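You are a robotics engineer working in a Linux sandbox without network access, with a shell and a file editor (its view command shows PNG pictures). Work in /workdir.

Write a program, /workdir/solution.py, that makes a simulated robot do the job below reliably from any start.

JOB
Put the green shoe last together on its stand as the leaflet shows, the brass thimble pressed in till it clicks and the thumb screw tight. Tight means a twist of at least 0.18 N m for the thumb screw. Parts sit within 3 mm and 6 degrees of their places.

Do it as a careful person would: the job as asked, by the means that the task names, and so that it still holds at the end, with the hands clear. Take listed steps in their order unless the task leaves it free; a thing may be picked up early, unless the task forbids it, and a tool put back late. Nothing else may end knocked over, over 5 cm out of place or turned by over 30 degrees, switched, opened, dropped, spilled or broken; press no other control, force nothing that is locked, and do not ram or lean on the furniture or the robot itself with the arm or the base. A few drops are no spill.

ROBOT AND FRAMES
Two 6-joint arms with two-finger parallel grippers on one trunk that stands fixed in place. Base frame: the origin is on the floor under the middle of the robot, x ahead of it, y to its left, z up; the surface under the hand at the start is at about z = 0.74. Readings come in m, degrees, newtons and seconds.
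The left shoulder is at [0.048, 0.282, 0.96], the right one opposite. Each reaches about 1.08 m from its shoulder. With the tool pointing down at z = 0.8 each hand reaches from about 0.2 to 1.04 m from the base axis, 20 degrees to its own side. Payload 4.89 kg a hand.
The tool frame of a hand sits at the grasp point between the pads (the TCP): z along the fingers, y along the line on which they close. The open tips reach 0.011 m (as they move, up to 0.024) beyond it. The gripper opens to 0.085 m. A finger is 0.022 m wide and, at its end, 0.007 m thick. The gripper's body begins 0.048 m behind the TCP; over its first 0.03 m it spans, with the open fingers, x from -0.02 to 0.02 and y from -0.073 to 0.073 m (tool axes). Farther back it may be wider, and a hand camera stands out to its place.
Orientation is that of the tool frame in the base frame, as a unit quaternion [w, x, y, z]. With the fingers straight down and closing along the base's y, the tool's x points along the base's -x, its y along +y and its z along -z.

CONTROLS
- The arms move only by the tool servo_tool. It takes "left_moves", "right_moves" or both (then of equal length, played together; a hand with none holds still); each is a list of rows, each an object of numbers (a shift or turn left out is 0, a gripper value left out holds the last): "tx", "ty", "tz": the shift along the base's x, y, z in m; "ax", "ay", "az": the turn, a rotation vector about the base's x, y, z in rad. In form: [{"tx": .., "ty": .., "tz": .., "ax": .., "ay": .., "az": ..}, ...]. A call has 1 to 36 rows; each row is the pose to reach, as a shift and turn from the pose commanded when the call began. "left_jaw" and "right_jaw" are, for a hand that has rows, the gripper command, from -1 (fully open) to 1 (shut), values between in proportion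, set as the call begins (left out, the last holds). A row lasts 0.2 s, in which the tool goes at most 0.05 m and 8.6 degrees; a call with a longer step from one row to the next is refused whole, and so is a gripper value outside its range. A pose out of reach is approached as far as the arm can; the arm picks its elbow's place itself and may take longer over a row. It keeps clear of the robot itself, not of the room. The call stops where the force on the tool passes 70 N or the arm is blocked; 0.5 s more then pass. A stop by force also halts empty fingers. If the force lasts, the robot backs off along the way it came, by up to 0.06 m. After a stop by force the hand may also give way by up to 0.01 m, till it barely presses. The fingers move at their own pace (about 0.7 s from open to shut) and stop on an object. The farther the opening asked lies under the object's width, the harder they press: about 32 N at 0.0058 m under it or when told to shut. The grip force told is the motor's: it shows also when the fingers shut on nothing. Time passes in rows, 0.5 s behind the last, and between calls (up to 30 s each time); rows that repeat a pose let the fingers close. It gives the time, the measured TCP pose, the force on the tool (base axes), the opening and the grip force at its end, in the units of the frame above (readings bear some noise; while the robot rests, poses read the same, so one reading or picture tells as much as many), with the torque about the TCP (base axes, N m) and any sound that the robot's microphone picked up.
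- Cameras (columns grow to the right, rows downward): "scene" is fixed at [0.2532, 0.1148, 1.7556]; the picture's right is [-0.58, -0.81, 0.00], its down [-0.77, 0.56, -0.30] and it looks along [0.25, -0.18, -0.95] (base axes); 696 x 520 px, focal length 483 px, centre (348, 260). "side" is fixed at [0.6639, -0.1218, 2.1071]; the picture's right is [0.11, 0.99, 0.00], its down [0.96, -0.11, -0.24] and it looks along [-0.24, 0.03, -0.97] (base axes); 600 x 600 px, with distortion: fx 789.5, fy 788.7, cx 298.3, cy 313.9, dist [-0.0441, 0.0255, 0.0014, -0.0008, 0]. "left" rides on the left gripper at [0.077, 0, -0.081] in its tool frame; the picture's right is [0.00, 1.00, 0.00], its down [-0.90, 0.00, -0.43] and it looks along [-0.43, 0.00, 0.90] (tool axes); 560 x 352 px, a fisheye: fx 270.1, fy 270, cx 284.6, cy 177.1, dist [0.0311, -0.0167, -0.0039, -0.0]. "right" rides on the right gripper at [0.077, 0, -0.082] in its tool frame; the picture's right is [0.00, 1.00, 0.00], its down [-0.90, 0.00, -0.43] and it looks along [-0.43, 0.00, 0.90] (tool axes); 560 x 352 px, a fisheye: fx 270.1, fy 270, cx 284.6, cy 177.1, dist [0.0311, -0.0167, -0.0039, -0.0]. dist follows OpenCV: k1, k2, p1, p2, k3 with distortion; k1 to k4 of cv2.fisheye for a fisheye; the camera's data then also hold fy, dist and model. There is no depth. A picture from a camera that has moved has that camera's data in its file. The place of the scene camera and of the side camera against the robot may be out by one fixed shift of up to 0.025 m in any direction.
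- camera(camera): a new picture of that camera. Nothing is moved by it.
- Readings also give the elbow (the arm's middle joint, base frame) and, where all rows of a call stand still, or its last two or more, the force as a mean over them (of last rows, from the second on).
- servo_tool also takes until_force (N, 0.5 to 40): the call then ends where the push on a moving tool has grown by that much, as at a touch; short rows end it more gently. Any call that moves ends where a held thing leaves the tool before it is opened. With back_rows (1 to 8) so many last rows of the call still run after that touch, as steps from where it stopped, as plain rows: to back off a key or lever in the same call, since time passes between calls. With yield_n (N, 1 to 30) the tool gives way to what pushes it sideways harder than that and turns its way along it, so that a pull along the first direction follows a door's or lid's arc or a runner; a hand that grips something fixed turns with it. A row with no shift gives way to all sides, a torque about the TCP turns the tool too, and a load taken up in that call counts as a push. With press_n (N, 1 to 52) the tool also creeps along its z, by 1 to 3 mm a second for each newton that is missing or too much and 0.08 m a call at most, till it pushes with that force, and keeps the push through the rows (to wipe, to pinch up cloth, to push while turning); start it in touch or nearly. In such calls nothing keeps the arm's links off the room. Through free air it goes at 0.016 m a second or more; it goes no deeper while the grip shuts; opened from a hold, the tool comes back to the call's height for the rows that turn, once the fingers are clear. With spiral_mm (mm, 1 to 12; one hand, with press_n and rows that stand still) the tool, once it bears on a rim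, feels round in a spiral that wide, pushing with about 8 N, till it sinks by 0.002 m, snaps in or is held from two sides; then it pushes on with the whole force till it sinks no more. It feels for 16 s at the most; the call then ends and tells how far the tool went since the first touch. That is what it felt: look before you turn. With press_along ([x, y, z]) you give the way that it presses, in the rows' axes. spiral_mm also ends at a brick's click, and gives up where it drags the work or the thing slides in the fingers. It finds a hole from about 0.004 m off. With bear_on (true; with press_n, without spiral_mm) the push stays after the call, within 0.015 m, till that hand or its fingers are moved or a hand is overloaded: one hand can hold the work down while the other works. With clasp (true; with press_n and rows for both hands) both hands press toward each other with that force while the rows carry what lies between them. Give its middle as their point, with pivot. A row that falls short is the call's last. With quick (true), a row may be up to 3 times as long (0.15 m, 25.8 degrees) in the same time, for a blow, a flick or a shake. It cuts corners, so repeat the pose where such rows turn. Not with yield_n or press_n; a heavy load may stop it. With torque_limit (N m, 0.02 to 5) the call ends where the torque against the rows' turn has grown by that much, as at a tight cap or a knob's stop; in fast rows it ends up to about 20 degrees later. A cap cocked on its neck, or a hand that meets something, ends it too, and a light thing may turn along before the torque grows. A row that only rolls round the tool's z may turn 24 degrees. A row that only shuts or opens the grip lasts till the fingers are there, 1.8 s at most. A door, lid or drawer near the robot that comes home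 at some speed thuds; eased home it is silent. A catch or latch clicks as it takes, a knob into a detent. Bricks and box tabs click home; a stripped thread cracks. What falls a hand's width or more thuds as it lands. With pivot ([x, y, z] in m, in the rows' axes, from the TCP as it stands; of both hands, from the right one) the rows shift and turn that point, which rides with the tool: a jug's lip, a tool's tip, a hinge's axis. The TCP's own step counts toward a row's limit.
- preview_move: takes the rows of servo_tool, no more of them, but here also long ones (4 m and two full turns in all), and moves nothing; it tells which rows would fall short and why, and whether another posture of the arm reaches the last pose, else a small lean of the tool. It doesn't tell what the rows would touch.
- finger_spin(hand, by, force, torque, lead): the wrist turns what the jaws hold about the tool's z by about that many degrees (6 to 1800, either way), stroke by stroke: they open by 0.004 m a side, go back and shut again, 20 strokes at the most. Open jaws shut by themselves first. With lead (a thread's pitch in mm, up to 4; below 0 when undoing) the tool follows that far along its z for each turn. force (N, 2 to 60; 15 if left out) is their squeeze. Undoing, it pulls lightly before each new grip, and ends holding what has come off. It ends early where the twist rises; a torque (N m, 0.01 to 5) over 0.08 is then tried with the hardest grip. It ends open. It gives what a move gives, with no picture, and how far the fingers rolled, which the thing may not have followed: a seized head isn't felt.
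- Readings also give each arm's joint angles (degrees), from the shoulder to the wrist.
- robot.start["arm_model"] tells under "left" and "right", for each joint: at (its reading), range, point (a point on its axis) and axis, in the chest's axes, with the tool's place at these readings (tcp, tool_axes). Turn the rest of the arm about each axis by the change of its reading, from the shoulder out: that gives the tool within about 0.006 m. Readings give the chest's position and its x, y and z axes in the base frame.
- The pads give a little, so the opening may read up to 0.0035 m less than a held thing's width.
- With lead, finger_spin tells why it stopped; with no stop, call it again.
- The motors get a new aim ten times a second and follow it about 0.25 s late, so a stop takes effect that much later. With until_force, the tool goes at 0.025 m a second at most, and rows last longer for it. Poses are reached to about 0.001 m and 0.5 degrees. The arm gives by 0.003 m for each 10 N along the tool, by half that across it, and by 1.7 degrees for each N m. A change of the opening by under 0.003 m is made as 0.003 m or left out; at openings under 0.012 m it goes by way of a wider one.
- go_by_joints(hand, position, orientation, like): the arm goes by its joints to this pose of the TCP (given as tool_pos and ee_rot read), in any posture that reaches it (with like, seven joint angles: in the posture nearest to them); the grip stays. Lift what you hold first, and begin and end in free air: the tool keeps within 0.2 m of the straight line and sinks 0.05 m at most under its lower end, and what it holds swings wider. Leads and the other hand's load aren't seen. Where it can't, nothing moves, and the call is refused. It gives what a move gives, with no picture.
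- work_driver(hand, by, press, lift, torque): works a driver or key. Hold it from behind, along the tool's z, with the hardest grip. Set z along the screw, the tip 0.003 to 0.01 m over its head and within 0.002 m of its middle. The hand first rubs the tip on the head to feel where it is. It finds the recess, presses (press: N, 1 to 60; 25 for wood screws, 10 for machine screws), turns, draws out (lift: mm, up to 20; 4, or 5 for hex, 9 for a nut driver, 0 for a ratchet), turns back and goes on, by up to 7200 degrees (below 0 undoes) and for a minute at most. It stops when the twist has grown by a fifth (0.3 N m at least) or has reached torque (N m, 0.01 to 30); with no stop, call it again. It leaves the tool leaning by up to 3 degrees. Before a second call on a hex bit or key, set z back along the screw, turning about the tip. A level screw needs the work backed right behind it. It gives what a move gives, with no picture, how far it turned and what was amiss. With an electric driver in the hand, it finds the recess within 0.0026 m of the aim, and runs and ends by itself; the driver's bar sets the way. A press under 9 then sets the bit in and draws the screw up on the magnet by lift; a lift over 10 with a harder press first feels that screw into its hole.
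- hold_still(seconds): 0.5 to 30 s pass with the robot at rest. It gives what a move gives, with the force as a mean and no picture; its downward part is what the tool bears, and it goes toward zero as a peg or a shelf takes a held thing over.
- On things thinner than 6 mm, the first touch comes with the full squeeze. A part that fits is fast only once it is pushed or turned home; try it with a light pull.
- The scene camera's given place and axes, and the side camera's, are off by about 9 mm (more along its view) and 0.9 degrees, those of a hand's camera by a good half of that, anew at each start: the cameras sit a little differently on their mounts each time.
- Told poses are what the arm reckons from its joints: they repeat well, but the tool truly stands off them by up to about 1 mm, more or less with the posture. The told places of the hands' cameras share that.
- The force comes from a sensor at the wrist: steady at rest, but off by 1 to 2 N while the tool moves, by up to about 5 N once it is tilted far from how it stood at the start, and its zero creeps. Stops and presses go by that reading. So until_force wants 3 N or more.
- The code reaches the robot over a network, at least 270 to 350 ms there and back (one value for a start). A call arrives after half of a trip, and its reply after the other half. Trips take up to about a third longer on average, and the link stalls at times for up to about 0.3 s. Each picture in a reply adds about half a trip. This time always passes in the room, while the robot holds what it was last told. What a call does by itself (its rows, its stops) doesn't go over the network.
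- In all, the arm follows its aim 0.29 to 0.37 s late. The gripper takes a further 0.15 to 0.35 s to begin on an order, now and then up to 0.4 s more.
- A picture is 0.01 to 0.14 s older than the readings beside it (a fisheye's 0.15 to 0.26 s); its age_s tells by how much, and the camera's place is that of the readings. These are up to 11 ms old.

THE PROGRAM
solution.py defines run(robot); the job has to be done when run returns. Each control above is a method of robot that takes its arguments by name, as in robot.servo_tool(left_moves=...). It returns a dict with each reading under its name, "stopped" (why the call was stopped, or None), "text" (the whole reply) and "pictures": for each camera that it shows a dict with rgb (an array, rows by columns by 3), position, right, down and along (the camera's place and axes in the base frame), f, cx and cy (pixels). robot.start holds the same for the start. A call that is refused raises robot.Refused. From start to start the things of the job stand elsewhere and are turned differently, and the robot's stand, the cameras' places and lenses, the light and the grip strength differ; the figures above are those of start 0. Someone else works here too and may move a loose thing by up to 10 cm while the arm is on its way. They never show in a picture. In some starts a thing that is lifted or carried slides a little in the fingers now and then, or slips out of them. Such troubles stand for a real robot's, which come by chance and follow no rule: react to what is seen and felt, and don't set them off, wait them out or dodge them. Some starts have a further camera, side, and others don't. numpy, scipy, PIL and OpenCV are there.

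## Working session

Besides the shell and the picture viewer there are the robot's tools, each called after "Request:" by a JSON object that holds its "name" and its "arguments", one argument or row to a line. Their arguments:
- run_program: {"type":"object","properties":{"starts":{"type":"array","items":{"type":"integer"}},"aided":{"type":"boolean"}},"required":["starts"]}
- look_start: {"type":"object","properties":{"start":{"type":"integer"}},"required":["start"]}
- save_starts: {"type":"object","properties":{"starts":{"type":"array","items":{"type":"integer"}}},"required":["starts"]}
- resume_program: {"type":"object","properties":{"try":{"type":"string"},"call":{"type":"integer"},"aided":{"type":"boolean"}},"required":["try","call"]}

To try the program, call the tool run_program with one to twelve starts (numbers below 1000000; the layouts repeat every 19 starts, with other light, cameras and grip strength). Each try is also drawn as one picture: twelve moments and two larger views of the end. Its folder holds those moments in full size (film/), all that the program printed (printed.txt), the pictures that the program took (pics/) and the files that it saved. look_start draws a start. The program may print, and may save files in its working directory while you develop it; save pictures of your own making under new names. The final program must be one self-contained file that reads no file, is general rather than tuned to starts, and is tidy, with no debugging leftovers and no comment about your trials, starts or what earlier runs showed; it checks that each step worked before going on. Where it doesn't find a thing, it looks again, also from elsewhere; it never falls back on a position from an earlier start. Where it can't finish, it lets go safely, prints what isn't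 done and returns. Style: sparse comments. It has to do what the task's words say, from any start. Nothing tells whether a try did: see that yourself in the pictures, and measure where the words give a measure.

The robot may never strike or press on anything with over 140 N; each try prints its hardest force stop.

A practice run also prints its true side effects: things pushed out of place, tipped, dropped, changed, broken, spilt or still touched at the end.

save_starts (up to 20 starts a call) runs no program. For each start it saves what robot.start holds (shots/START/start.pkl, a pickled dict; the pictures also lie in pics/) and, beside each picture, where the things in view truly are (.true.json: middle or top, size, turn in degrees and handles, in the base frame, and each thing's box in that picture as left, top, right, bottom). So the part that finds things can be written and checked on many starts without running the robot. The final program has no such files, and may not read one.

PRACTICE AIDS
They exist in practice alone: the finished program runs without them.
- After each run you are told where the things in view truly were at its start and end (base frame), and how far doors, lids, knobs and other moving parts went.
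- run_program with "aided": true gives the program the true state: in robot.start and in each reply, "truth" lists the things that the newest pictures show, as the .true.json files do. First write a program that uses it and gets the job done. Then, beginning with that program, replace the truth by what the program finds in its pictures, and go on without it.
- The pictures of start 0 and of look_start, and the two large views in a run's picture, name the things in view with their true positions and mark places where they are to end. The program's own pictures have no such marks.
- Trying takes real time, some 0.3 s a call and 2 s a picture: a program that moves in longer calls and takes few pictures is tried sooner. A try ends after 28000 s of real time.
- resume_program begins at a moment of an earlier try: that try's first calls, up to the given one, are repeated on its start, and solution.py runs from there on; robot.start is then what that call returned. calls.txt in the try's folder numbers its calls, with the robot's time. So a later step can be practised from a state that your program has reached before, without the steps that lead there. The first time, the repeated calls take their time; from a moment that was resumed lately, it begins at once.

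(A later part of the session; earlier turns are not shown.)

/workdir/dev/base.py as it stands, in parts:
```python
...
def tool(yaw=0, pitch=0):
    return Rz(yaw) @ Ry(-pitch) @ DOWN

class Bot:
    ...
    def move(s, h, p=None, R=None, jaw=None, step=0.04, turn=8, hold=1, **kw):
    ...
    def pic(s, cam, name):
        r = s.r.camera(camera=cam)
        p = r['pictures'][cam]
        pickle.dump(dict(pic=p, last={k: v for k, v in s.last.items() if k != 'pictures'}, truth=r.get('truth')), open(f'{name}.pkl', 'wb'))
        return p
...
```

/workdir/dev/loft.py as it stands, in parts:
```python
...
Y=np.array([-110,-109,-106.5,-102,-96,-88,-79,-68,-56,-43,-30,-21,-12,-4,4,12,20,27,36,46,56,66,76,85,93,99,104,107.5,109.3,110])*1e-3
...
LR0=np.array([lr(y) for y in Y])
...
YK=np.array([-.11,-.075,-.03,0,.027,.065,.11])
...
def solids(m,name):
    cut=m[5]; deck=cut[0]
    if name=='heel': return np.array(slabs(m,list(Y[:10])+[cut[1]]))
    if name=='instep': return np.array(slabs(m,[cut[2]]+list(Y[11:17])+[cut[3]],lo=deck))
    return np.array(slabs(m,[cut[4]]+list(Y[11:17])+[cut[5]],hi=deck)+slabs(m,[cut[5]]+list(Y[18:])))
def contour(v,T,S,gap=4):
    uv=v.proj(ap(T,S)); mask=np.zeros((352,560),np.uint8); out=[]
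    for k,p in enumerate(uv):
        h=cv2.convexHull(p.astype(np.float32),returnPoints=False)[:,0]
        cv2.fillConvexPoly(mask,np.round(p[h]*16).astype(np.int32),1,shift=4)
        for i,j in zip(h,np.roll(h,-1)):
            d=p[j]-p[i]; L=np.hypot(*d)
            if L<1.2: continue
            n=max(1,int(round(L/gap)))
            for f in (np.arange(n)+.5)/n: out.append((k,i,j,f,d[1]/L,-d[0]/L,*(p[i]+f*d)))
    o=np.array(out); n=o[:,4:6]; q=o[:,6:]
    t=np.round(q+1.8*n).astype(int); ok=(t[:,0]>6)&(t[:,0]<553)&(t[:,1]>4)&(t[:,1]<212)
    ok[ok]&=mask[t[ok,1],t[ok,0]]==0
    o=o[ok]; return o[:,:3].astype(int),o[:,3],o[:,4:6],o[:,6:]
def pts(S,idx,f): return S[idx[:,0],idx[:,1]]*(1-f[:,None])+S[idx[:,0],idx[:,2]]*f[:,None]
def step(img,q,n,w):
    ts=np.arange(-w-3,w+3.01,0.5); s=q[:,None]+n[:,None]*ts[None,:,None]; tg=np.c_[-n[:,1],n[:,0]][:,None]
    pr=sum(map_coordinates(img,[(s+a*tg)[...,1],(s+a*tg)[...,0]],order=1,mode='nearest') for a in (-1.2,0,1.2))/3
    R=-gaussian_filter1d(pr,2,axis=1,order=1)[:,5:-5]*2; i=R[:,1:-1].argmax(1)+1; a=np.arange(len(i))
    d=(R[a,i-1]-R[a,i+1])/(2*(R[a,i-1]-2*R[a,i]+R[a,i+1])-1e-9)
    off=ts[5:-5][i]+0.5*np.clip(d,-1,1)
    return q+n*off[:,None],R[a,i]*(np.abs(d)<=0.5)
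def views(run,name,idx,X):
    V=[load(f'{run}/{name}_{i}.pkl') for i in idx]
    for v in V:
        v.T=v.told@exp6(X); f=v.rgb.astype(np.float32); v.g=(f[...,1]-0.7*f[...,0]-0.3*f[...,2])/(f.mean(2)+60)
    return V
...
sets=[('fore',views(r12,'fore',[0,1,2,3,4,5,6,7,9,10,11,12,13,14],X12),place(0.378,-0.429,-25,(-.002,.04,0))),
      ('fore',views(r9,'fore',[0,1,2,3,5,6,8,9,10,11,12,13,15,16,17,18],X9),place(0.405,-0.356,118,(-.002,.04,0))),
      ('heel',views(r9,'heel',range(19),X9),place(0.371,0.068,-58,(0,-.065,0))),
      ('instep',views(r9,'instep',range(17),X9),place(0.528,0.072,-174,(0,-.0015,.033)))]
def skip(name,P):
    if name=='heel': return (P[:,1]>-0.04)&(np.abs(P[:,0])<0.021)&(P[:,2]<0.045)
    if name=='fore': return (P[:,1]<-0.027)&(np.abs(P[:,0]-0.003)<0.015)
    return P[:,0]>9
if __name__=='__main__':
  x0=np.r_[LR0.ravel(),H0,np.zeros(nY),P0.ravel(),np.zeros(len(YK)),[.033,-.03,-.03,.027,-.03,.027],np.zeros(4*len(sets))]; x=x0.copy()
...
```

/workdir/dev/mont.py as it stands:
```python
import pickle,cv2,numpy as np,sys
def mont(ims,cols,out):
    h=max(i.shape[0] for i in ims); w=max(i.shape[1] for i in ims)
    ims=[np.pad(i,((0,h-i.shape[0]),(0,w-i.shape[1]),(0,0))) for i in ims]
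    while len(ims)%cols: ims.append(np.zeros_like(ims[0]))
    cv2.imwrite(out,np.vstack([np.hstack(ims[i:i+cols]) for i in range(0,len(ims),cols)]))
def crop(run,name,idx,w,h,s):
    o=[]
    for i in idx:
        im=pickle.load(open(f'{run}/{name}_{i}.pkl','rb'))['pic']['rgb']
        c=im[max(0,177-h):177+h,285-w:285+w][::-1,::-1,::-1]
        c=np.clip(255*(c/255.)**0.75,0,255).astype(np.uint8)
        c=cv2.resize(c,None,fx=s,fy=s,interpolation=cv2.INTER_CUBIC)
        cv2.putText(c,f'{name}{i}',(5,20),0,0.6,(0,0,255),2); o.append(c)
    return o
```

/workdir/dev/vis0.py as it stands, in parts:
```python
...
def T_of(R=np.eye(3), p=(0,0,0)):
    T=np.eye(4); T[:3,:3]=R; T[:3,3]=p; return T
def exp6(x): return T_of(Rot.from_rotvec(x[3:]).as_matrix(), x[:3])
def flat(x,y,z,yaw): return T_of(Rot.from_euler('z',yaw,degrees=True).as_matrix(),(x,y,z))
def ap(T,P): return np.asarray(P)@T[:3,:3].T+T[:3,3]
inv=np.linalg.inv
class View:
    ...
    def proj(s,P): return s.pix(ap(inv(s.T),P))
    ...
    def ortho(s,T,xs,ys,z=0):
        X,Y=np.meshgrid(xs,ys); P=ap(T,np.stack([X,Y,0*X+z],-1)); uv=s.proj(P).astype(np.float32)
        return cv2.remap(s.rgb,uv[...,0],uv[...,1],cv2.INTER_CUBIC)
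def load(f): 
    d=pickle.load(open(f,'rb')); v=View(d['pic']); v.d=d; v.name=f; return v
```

```bash
cd /workdir; cat > dev/showloft.py <<'EOF'
import sys; sys.path.insert(0,'dev')
from loft import *
L=pickle.load(open('dev/loft.pkl','rb')); m=L['m']; ims=[]
for (name,V,_),T,sel in zip(sets,L['poses'],([4,11],[4,7],[2,4,6,8,11,13],[2,4,7,10,12,13])):
    S=solids(m,name)
    for i in sel:
        v=V[i]; idx,f,n,q=contour(v,T,S); t,s=step(v.g,q,n,2.5)
        lo=q.min(0)-8; hi=q.max(0)+8; sc=min(440/(hi-lo)[0],330/(hi-lo)[1])
        im=cv2.warpAffine(np.clip(255*(v.rgb[...,::-1]/255.)**0.75,0,255).astype(np.uint8),np.array([[-sc,0,hi[0]*sc],[0,-sc,hi[1]*sc]]),(440,330),flags=cv2.INTER_CUBIC)
        for a,b,ss in zip(q,t,s):
            A=tuple(np.round((hi-a)*sc).astype(int)); cv2.circle(im,A,1,(0,0,255),-1)
            if ss>0.012: cv2.line(im,A,tuple(np.round((hi-a-(b-a)*4)*sc).astype(int)),(255,0,0),1)
        ims.append(im)
mont(ims,4,'view/a.png')
EOF
python3 dev/showloft.py
```

```text
(no output)
```

View /workdir/view/a.png

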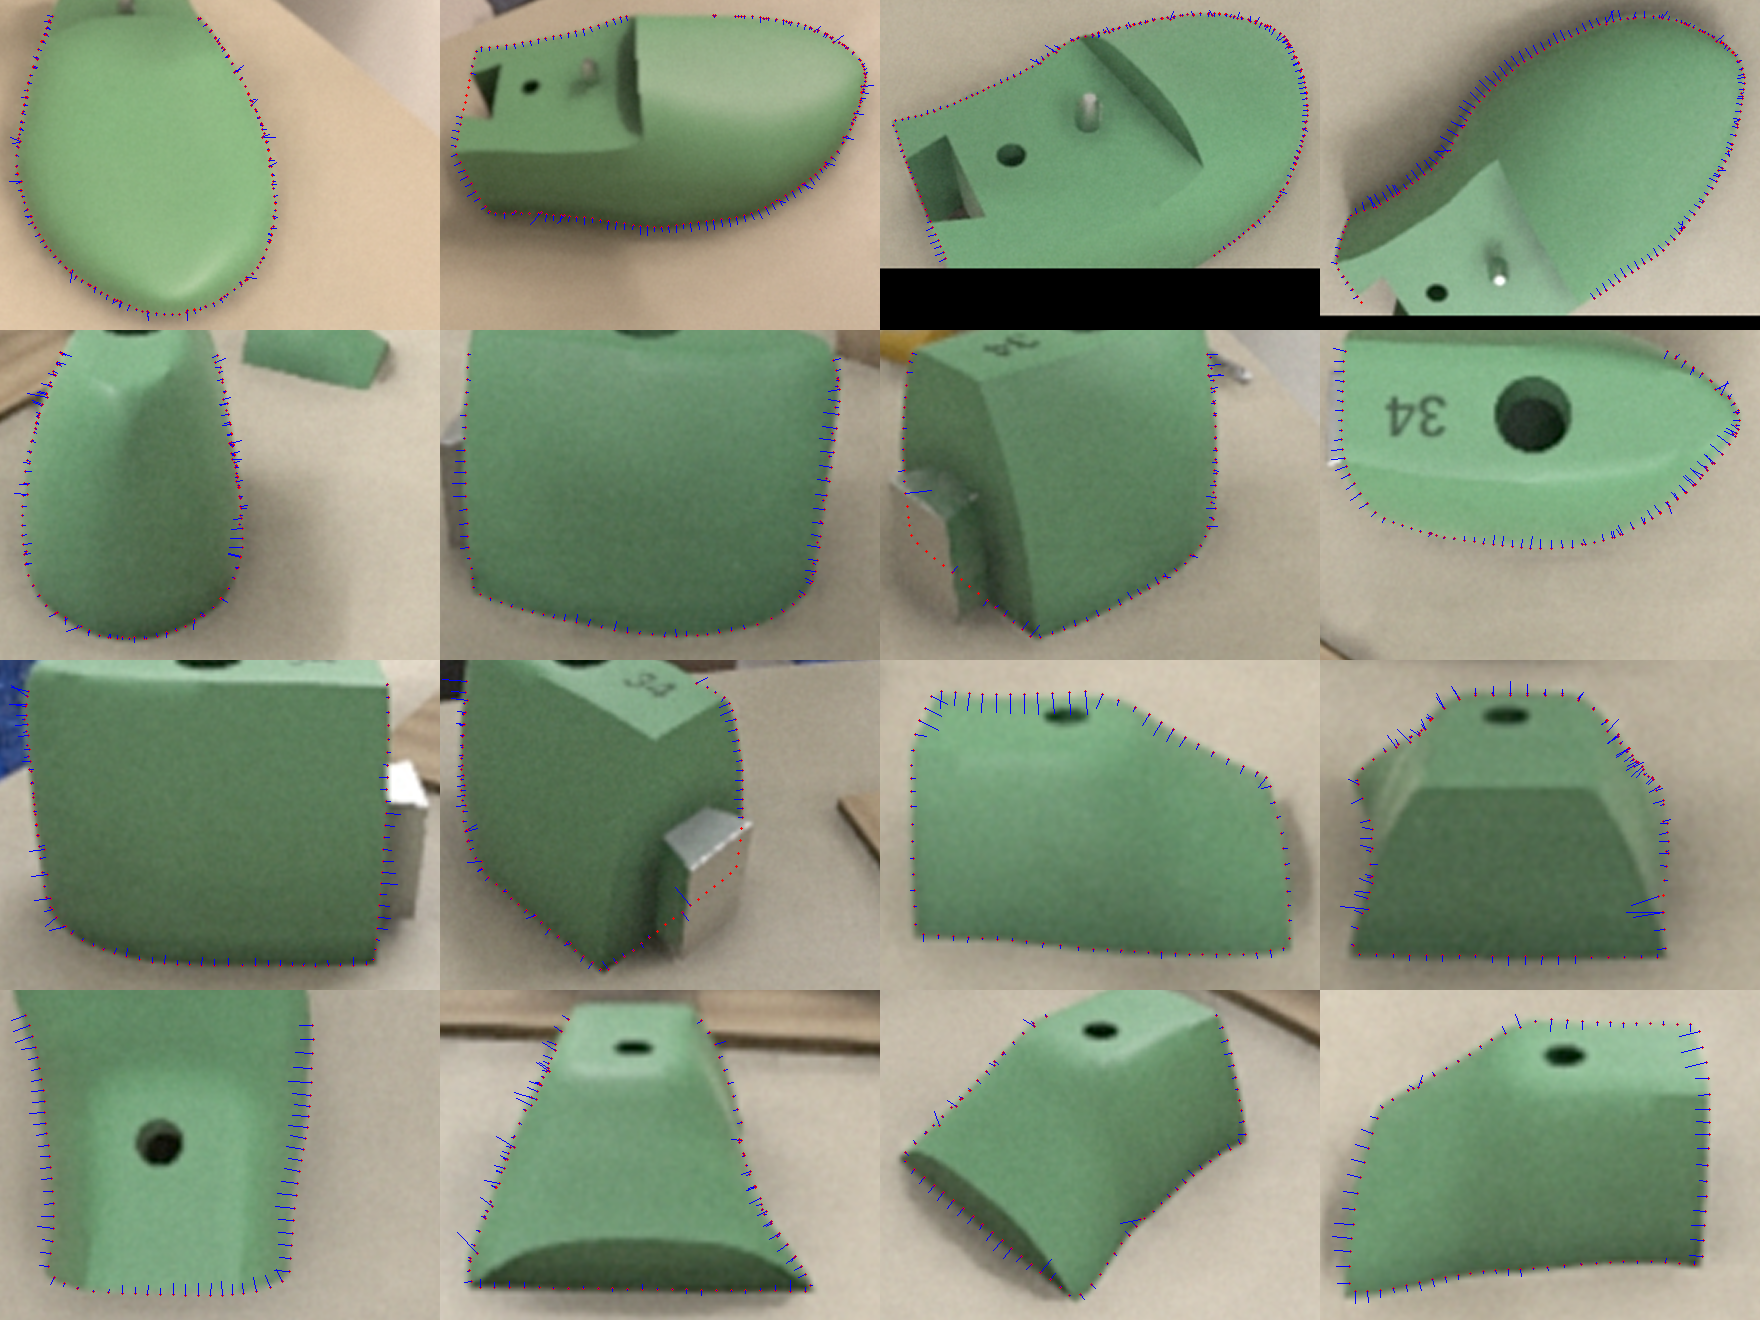

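```bash
cd /workdir; cat > dev/loft2.py <<'EOF'
import sys; sys.path.insert(0,'dev')
import loft
from loft import *
L1=pickle.load(open('dev/loft.pkl','rb'))
TL=np.array([0,.06,.2,.38,.55,.7,.82,.91,.97,1.])
def unpack(x):
    i=0; o=[]
    for n,sh in ((2*nY,(nY,2)),(nY,(nY,)),(nY,(nY,)),(len(YK),(len(YK),)),(len(YK),(len(YK),)),(7,(7,))):
        o.append(x[i:i+n].reshape(sh)); i+=n
    return o,x[i:]
def ring(m,y,lo=None,hi=None):
    LR,H,Z0,NN,BEV,cut=m
    l,r,h,z0=[np.interp(y,Y,a) for a in (LR[:,0],LR[:,1],H,Z0)]; n=np.interp(y,YK,NN)
    a=z0 if lo is None else lo; b=min(h-1e-4,cut[6] if hi is None else hi)
    z=a+TL*(b-a); t=(z-z0)/(h-z0)
    w=(1-t**n)**(1/n)*(r-l)/2; cx=(l+r)/2
    if lo is None: w[0]*=1-np.interp(y,YK,BEV)
    return np.c_[np.r_[cx+w,(cx-w)[::-1]],np.full(2*len(z),y),np.r_[z,z[::-1]]]
loft.ring=ring
def handmask(v,gap=0.085):
    Tt=v.told@inv(T_of(np.array([[0,-.903,-.43],[1,0,0],[0,-.43,.903]]),(.077,0,-.082))); m=np.zeros((352,560),np.uint8); m[305:]=1
    for s in (1,-1):
        for (x,y0,y1,z0,z1) in ((.012,0,.012,-.03,.012),(.019,-.012,.035,-.06,-.022)):
            P=np.array([[a,s*(gap/2+b),c] for a in (-x,x) for b in (y0,y1) for c in (z0,z1)])
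            cv2.fillConvexPoly(m,cv2.convexHull(np.round(v.proj(ap(Tt,P))).astype(np.int32)),1)
    return cv2.dilate(m,np.ones((11,11)))
src=open('dev/loft.py').read(); src=src[src.index('def contour'):src.index('def pts')].replace('<212','<345').replace("    o=o[ok]","    ok[ok]&=v.hand[t[ok,1],t[ok,0]]==0\n    o=o[ok]"); exec(src)
for _,V,_ in sets:
    for v in V: v.hand=handmask(v); v.T0=v.T.copy()
def pose(T,e): return T@exp6([e[0],e[1],e[2],0,0,e[3]])
if __name__=='__main__':
  m=L1['m']; H=m[1].copy(); H[3:15]+=0.005
  x0=np.r_[m[0].ravel(),H,m[2],np.full(len(YK),2.2),np.full(len(YK),.02),[.034,-.0305,-.0305,.0265,-.0305,.0265,.060],np.zeros(4*len(sets))]; x=x0.copy()
  PP=L1['poses']
  for it,w in enumerate([4,3,2.5,2,2,2,2,2,2,2,2,2]):
    m,e=unpack(x)
    for k,(name,V,_) in enumerate(sets):
        S=solids(m,name); Tk=pose(PP[k],e[4*k:])
        for v in V:
            idx,f,n,q=contour(v,Tk,S); t,s=step(v.g,q,n,w); ok=(s>0.012)&~skip(name,pts(S,idx,f))
            v.o=idx[ok],f[ok],n[ok],t[ok]; P=ap(Tk,pts(S,idx[ok],f[ok]))
            if it>0:
                def rv(d):
                    v.T=v.T0@T_of(p=d); return np.r_[((v.proj(P)-t[ok])*n[ok]).sum(1)*0.5,d/np.array([.0005,.0005,.0002])]
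                v.dd=least_squares(rv,np.zeros(3),loss='cauchy',f_scale=0.5,x_scale=1e-3).x; rv(v.dd)
    def res(x):
        m,e=unpack(x); out=[]; SS={n:solids(m,n) for n in ('fore','heel','instep')}
        for k,(name,V,_) in enumerate(sets):
            Tk=pose(PP[k],e[4*k:])
            for v in V:
                idx,f,n,t=v.o; v.r=((v.proj(ap(Tk,pts(SS[name],idx,f)))-t)*n).sum(1); out.append(v.r)
        LR,H,Z0,NN,BEV,cut=m; d=LR-LR0
        sl=np.diff(H)/np.diff(Y)
        reg=[d.ravel()*1500,np.diff(d,axis=0).ravel()*2500,np.diff(sl)*np.interp(np.abs(Y[1:-1]),[.085,.105],[4,.4]),Z0*np.interp(Y,[-.11,-.1,.05,.07],[2000,9000,9000,100]),np.diff(Z0,2)*1000,
             np.diff(NN)*3,np.diff(BEV)*30,BEV*10,(cut-x0[-4*len(sets)-7:-4*len(sets)])*1000,e[2::4]*1500,[(cut[1]+cut[4]-2*cut[2])*5000]]
        res.n=sum(map(len,out)); return np.concatenate(out+reg)
    for _ in range(2):
        r=res(x); J=np.array([(res(x+1e-6*b)-r)/1e-6 for b in np.eye(len(x))]).T
        W=np.ones(len(r)); W[:res.n]=1/(1+(r[:res.n]/(0.25*w))**2)
        x=x-np.linalg.solve(J.T@(J*W[:,None])+1e-3*np.eye(len(x)),J.T@(W*r))
    r=res(x); print(it,res.n,np.median(np.abs(r[:res.n])).round(3),[float(np.median(np.abs(np.concatenate([v.r for v in V]))).round(2)) for _,V,_ in sets],flush=True)
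  m,e=unpack(x); np.set_printoptions(suppress=True,linewidth=200,precision=2)
  print((np.c_[Y,m[0]-LR0,m[1],m[2]]*1e3).T.round(1)); print(m[3],m[4]); print(m[5]*1e3); print(e.reshape(-1,4)*1e3)
  print([np.std([v.dd for v in V],axis=0)*1e3 for _,V,_ in sets])
  pickle.dump(dict(m=m,poses=[pose(PP[k],e[4*k:]) for k in range(4)],O=O,cams=[[v.T for v in V] for _,V,_ in sets]),open('dev/loft2.pkl','wb'))
EOF
time python3 dev/loft2.py
cat > dev/feat.py <<'EOF'
import sys; sys.path.insert(0,'dev')
from loft2 import *
L=pickle.load(open('dev/loft2.pkl','rb')); m=L['m']
for (n,V,_),cs in zip(sets,L['cams']):
    for v,c in zip(V,cs): v.T=c
def panel(k,sel,z,x0,x1,y0,y1,res=0.0001):
    V=sets[k][1]; xs=np.arange(x0,x1,res); ys=np.arange(y1,y0,-res)
    im=np.median([V[i].ortho(L['poses'][k],xs,ys,z) for i in sel],axis=0)[...,::-1]; im=np.ascontiguousarray(np.clip(255*(im/255)**.75,0,255).astype(np.uint8))
    for x in np.arange(np.ceil(x0*200),x1*200)*5:
        u=int(round((x/1e3-x0)/res)); cv2.line(im,(u,0),(u,8),(0,0,255)); cv2.putText(im,'%d'%x,(u-8,20),0,.35,(0,0,255))
        for y in np.arange(np.ceil(y0*200),y1*200)*5:
            w=int(round((y1-y/1e3)/res)); cv2.circle(im,(u,w),1,(0,0,255),-1); cv2.putText(im,'%d'%y,(0,w+4),0,.35,(0,0,255))
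    return im
if __name__=='__main__':
  d=m[5][0]; top=m[5][6]
  mont([panel(0,[0,1,3,5,6,8,9,10,13],d,-.025,.03,-.036,.03),panel(1,[0,1,6,8,9,12,14,15],d,-.025,.03,-.036,.03),panel(3,[0,1,5,7,8,11,14,15,16],top,-.025,.03,-.036,.03),
      panel(2,[0,1,5,8,9,12,15,16,17],top,-.025,.03,-.085,-.019),panel(2,[6,7,13,14,15,9],d-0.002,-.025,.03,-.05,-.01),panel(2,[6,7,13,14,15,9],d-0.005,-.025,.03,-.05,-.01)],3,'view/a.png')
EOF
python3 dev/feat.py
```

```text
0 9464 0.401 [0.28, 0.41, 0.51, 0.49]
1 9563 0.245 [0.23, 0.25, 0.29, 0.21]
2 9586 0.233 [0.22, 0.24, 0.27, 0.2]
3 9536 0.229 [0.21, 0.24, 0.27, 0.19]
4 9530 0.225 [0.21, 0.23, 0.27, 0.19]
5 9518 0.225 [0.21, 0.23, 0.27, 0.19]
6 9510 0.224 [0.2, 0.23, 0.27, 0.2]
7 9508 0.223 [0.2, 0.23, 0.26, 0.19]
8 9510 0.222 [0.2, 0.23, 0.26, 0.19]
9 9518 0.222 [0.2, 0.23, 0.26, 0.19]
10 9528 0.223 [0.2, 0.23, 0.26, 0.19]
11 9512 0.222 [0.2, 0.23, 0.26, 0.19]
[[-110.  -109.  -106.5 -102.   -96.   -88.   -79.   -68.   -56.   -43.   -30.   -21.   -12.    -4.     4.    12.    20.    27.    36.    46.    56.    66.    76.    85.    93.    99.   104.   107.5
   109.3  110. ]
 [  -0.1   -0.2    0.1   -0.1    0.    -0.1    0.1    0.     0.     0.     0.5    0.3    0.1    0.1    0.3    0.3    0.1   -0.     0.1    0.1    0.1    0.1    0.1    0.1    0.2    0.3    0.4    0.6
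     0.5    0.4]
 [   0.     0.1   -0.2    0.1    0.1    0.2    0.2    0.3    0.3    0.2   -0.     0.    -0.1   -0.    -0.1   -0.2   -0.2   -0.2   -0.4   -0.4   -0.3   -0.3   -0.3   -0.4   -0.5   -0.6   -0.6   -0.6
    -0.4   -0.3]
 [  48.9   53.4   60.2   64.3   65.3   66.    66.2   66.3   67.1   67.6   67.3   66.1   65.5   64.7   59.1   52.8   47.1   42.3   37.7   33.6   30.9   28.5   25.8   23.5   21.5   19.6   17.8   16.2
    14.3   12. ]
 [   0.3   -0.1   -0.1   -0.    -0.     0.     0.     0.     0.    -0.     0.1    0.     0.     0.     0.     0.     0.    -0.    -0.    -0.    -0.     0.3    0.9    1.7    2.8    4.1    5.1    5.8
     6.7    7.8]]
[1.83 1.92 1.86 1.98 2.29 2.52 2.9 ] [ 0.    0.    0.01  0.   -0.    0.    0.01]
[ 33.03 -31.38 -30.77  25.74 -30.2   26.27  59.61]
[[-0.13 -0.56  1.25 -3.98]
 [-0.17 -0.32  1.27 -3.49]
 [-0.75  0.11  0.77 11.51]
 [-0.26  0.51  1.37  7.69]]
[array([0.12, 0.16, 0.07]), array([0.2 , 0.19, 0.24]), array([0.23, 0.24, 0.18]), array([0.19, 0.18, 0.29])]
real	0m22.629s
user	0m25.217s
sys	0m0.156s
```

View /workdir/view/a.png

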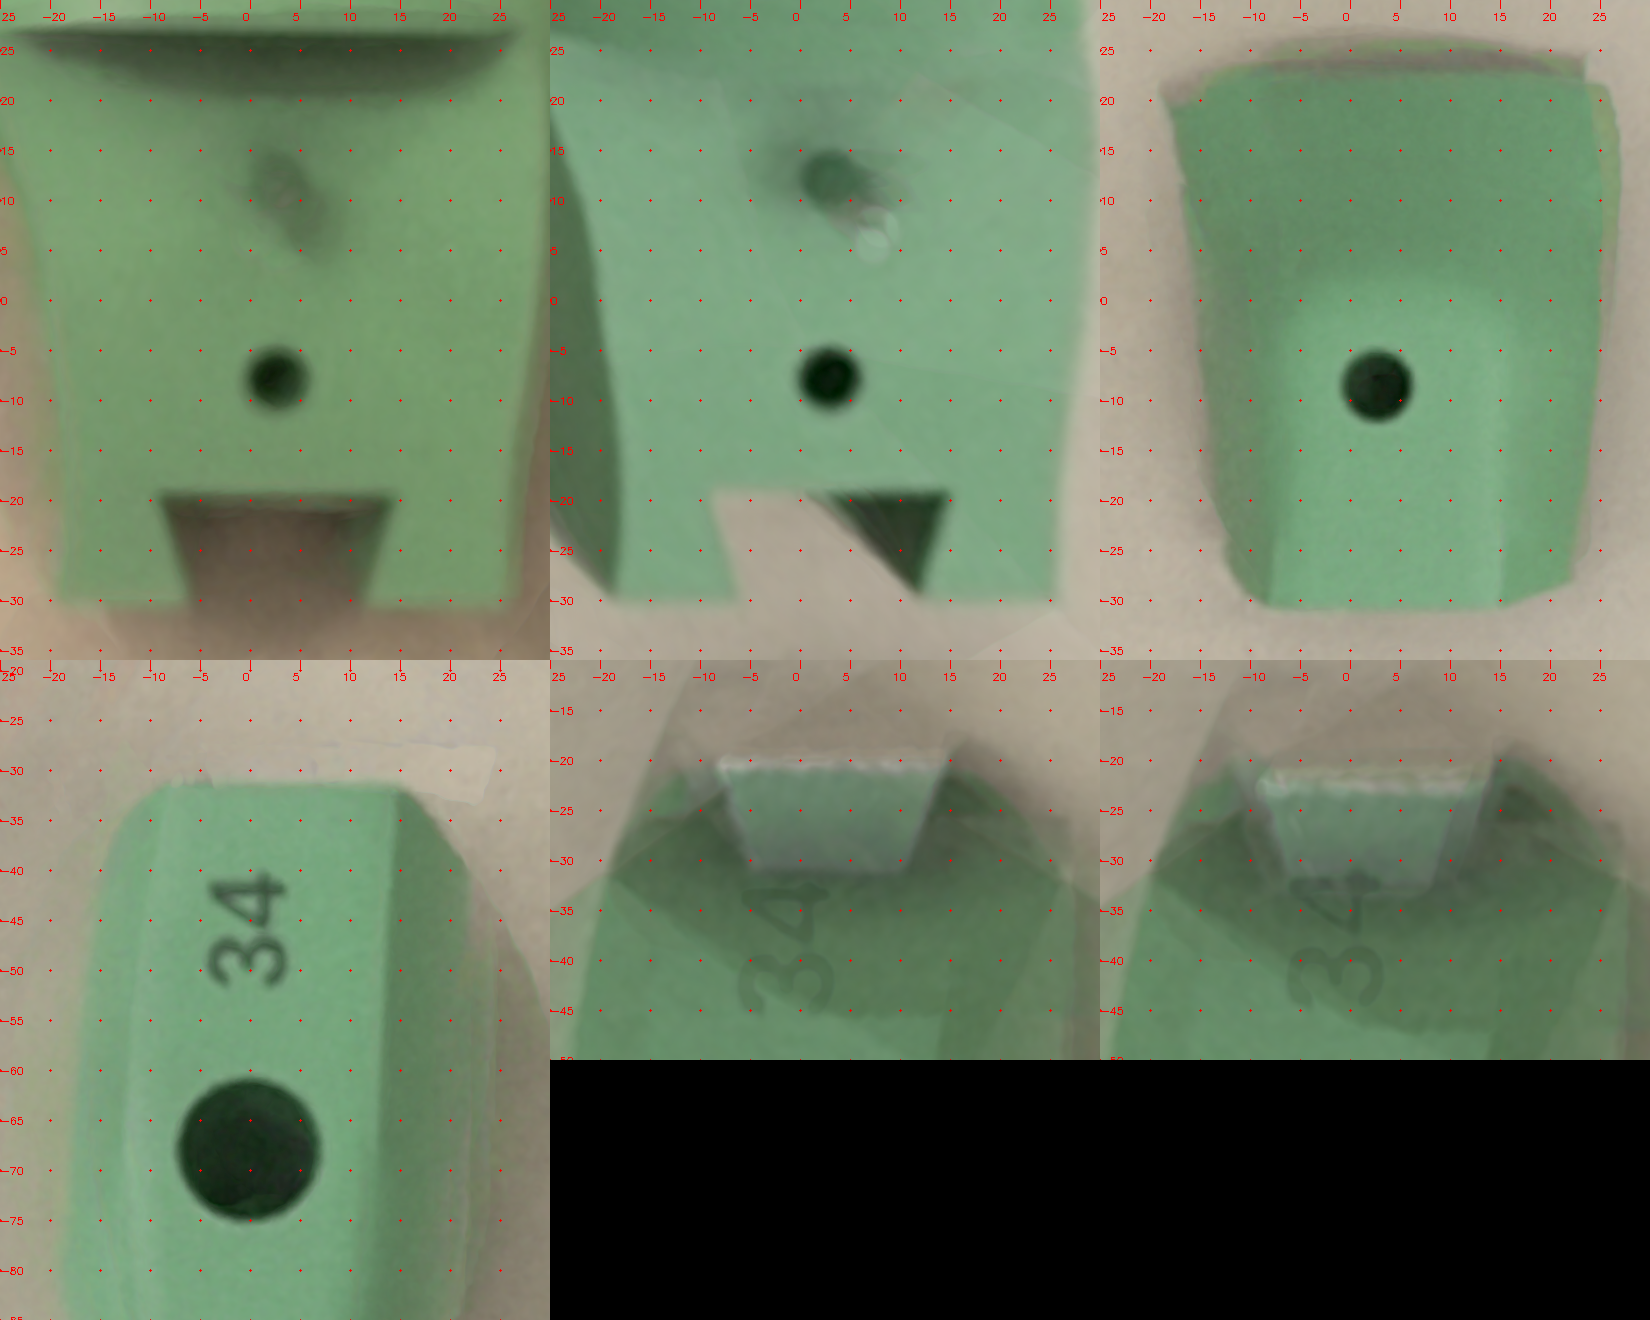

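```bash
cd /workdir; cat > dev/feat2.py <<'EOF'
import sys; sys.path.insert(0,'dev')
from loft import *
def panel(v,T,x0,x1,y0,y1,res=0.00012,z=0,st=5):
    xs=np.arange(x0,x1,res); ys=np.arange(y1,y0,-res)
    im=v.ortho(T,xs,ys,z)[...,::-1]; im=np.ascontiguousarray(np.clip(255*(im/255)**.75,0,255).astype(np.uint8))
    for x in np.arange(np.ceil(x0*1e3/st),x1*1e3/st)*st:
        u=int(round((x/1e3-x0)/res)); cv2.putText(im,'%d'%x,(u-8,12),0,.35,(0,0,255))
        for y in np.arange(np.ceil(y0*1e3/st),y1*1e3/st)*st:
            w=int(round((y1-y/1e3)/res)); cv2.circle(im,(u,w),1,(0,0,255),-1); cv2.putText(im,'%d'%y,(0,w+4),0,.35,(0,0,255))
    return im
def axisframe(v,c,head,el):
    a=np.array([np.cos(np.radians(head))*np.cos(np.radians(el)),np.sin(np.radians(head))*np.cos(np.radians(el)),np.sin(np.radians(el))])
    d=v.T[:3,3]-c; n=d-a*(d@a); n/=np.linalg.norm(n)
    return T_of(np.c_[a,np.cross(n,a),n],c)
if __name__=='__main__':
  th=views(r9,'thimble',range(11),X9); sc=views(r9,'screw',range(11),X9); ims=[]
  for i in (0,5,9): ims.append(panel(th[i],axisframe(th[i],np.array([.411,-.048,.749]),127,8),-.033,.033,-.018,.018))
  for i in (4,5,6,7,9,10): ims.append(panel(sc[i],axisframe(sc[i],np.array([.305,-.026,.749]),-50,14.5),-.033,.033,-.018,.018))
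  bl=views(r12,'block',range(4),X12)
  ims.append(panel(bl[0],flat(.38,-.14,.782,-90),-.066,.066,-.036,.036,0.00024,st=10))
  S=c['S'][0]@inv(T_of(Rot.from_euler('z',-0.0079).as_matrix(),(-.0013,0,0)))
  pv=views(r12,'pins',[0,3],X12)
  for v in pv: ims.append(panel(v,S,-.066,.066,-.005,.1,0.00024,z=0.014,st=10))
  mont(ims,3,'view/a.png')
EOF
python3 dev/feat2.py
```

```text
(no output)
```

View /workdir/view/a.png

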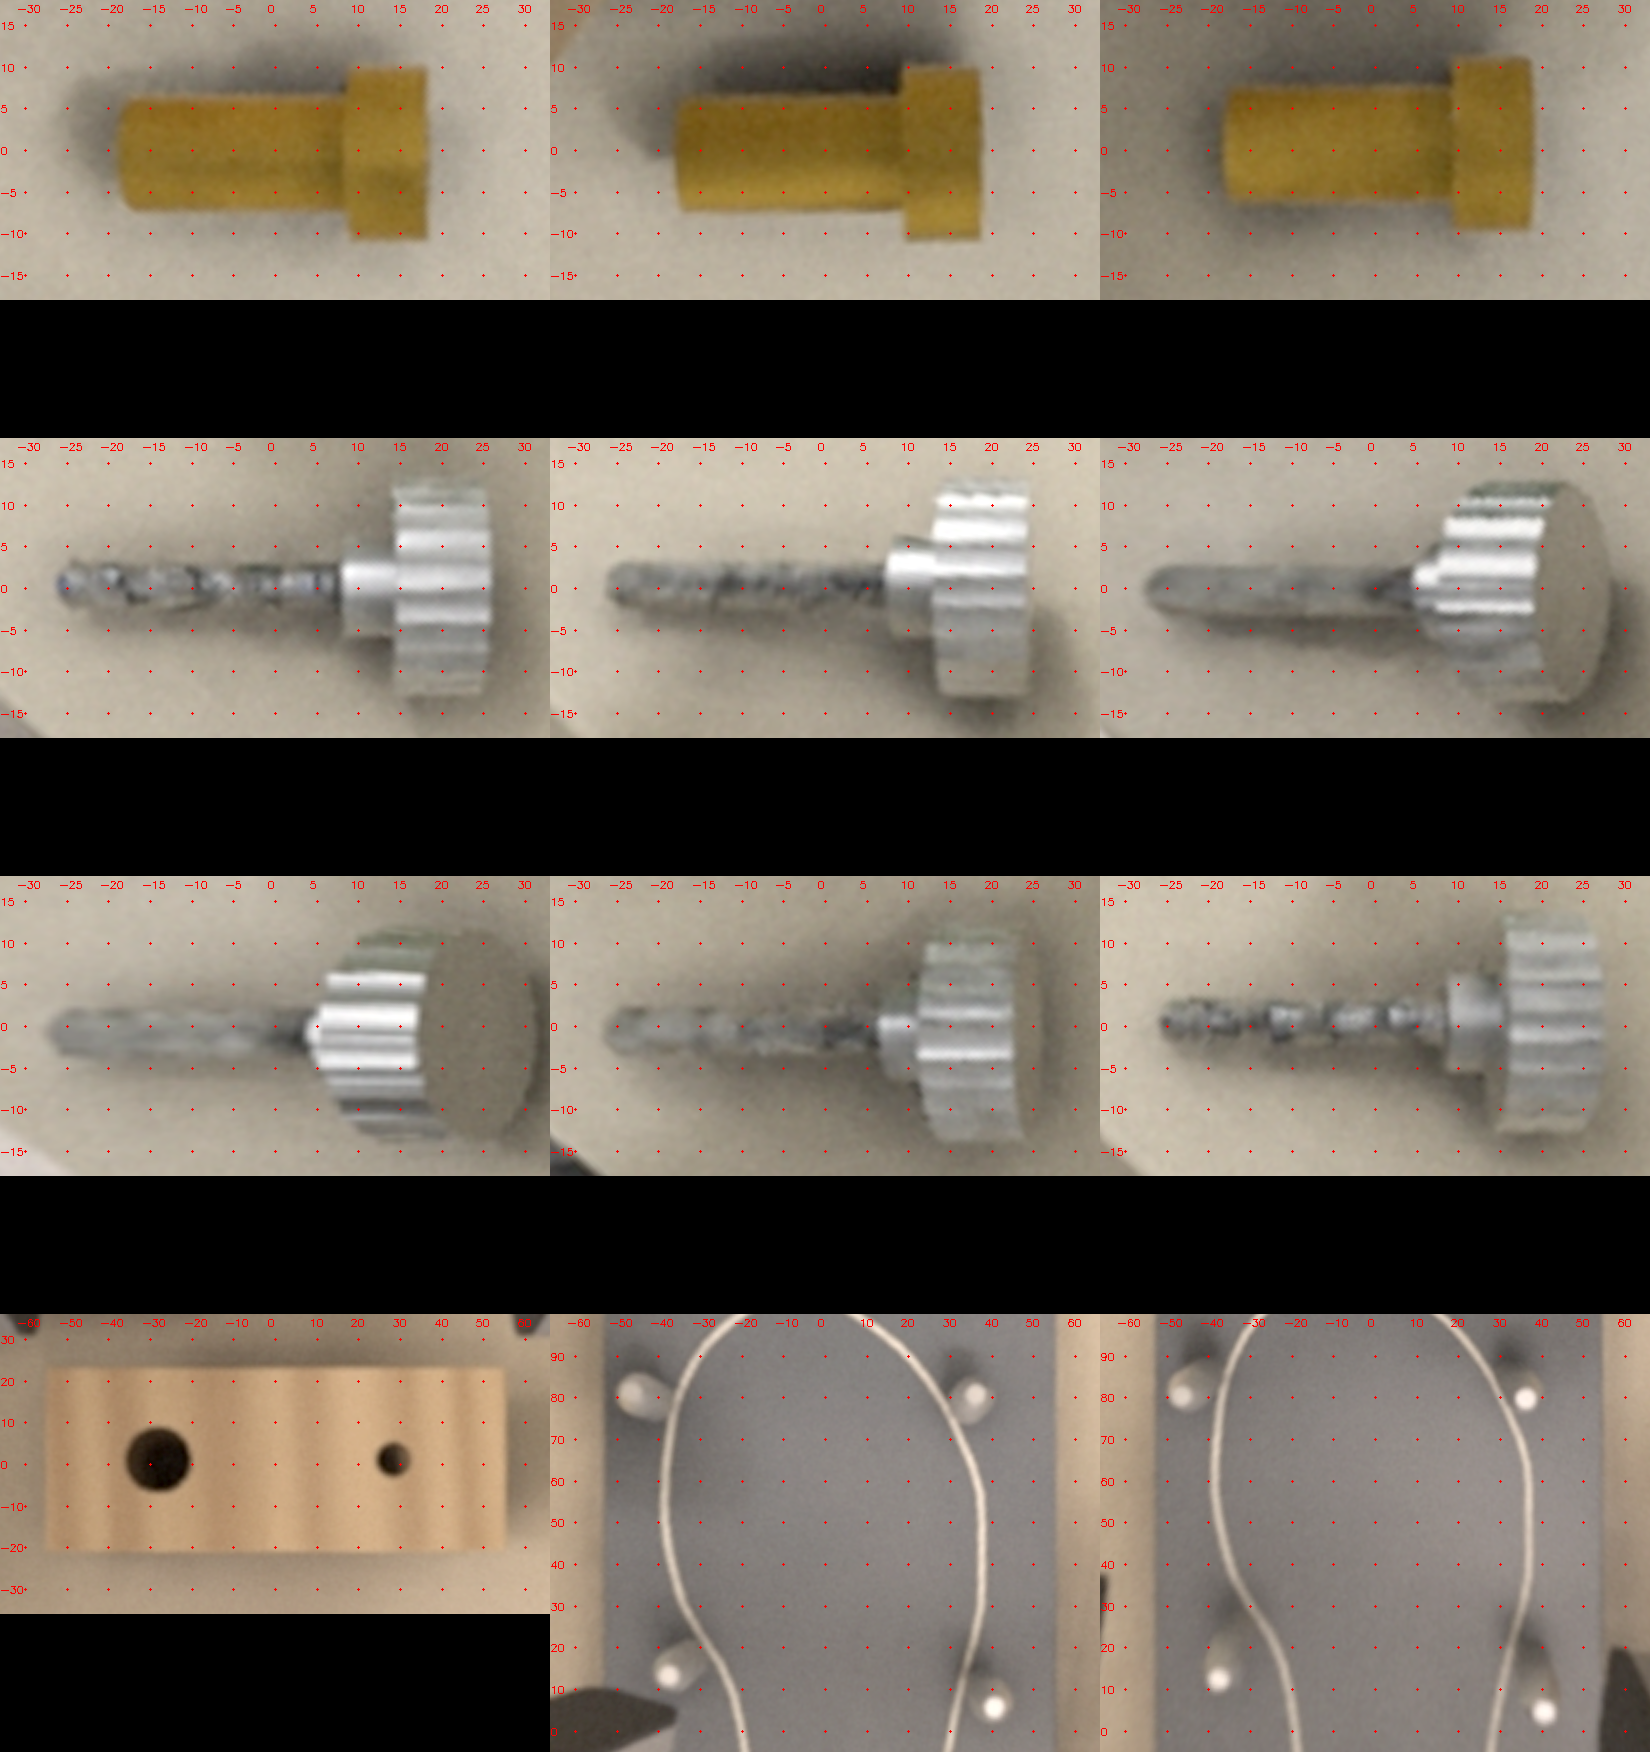

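```bash
cd /workdir; cat > dev/e4.py <<'EOF'

def run(robot):
    b = Bot(robot)
    T = {t['name']: t for t in robot.start['truth']}
    for h in ('left', 'right'):
        p, _ = b.pose(h)
        b.move(h, [p[0] - 0.04, p[1], max(p[2], 1.06)], tool())
    b.move('left', [0.4, 0.55, 1.06], tool())
    h = 'right'
    for i, (x, y) in enumerate([(0.62, -0.38), (0.62, -0.12), (0.62, 0.12), (0.40, 0.12), (0.40, -0.12), (0.40, -0.38)]):
        b.move(h, [x, y, 1.045], tool(0, -10))
        b.pic(h, f'survey_{i}')
    s = np.array(T['last stand']['centre'])
    for i, (yaw, pitch, z) in enumerate([(0, 0, 0.91), (-80, -15, 0.92), (-80, 15, 0.90), (0, -20, 0.88), (80, 15, 0.90), (80, -15, 0.92)]):
        R = tool(yaw, pitch)
        along = R @ np.array([-0.43, 0, 0.903])
        c = np.r_[s[:2], 0.76] - along * 0.25
        b.move(h, c - R @ [0.077, 0, -0.081], R, hold=2)
        b.pic(h, f'stand_{i}')
    for n in ('last forepart', 'last heel', 'instep block', 'last thimble', 'thumb screw'):
        r = robot.camera(camera='scene') if False else None
        c = np.array(T[n]['centre'])
        yaw = (T[n]['yaw'] + 180) % 180 - 90
        for i, y in enumerate((yaw, yaw - 70 * np.sign(yaw + 1e-6))):
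            b.move(h, [c[0], c[1], 0.845], tool(y, 0), hold=2)
            b.pic(h, f'{n.split()[1]}_{i}')
    b.move(h, [0.45, -0.2, 0.95], tool())
EOF
cat dev/base.py dev/e4.py > solution.py
```

```text
(no output)
```

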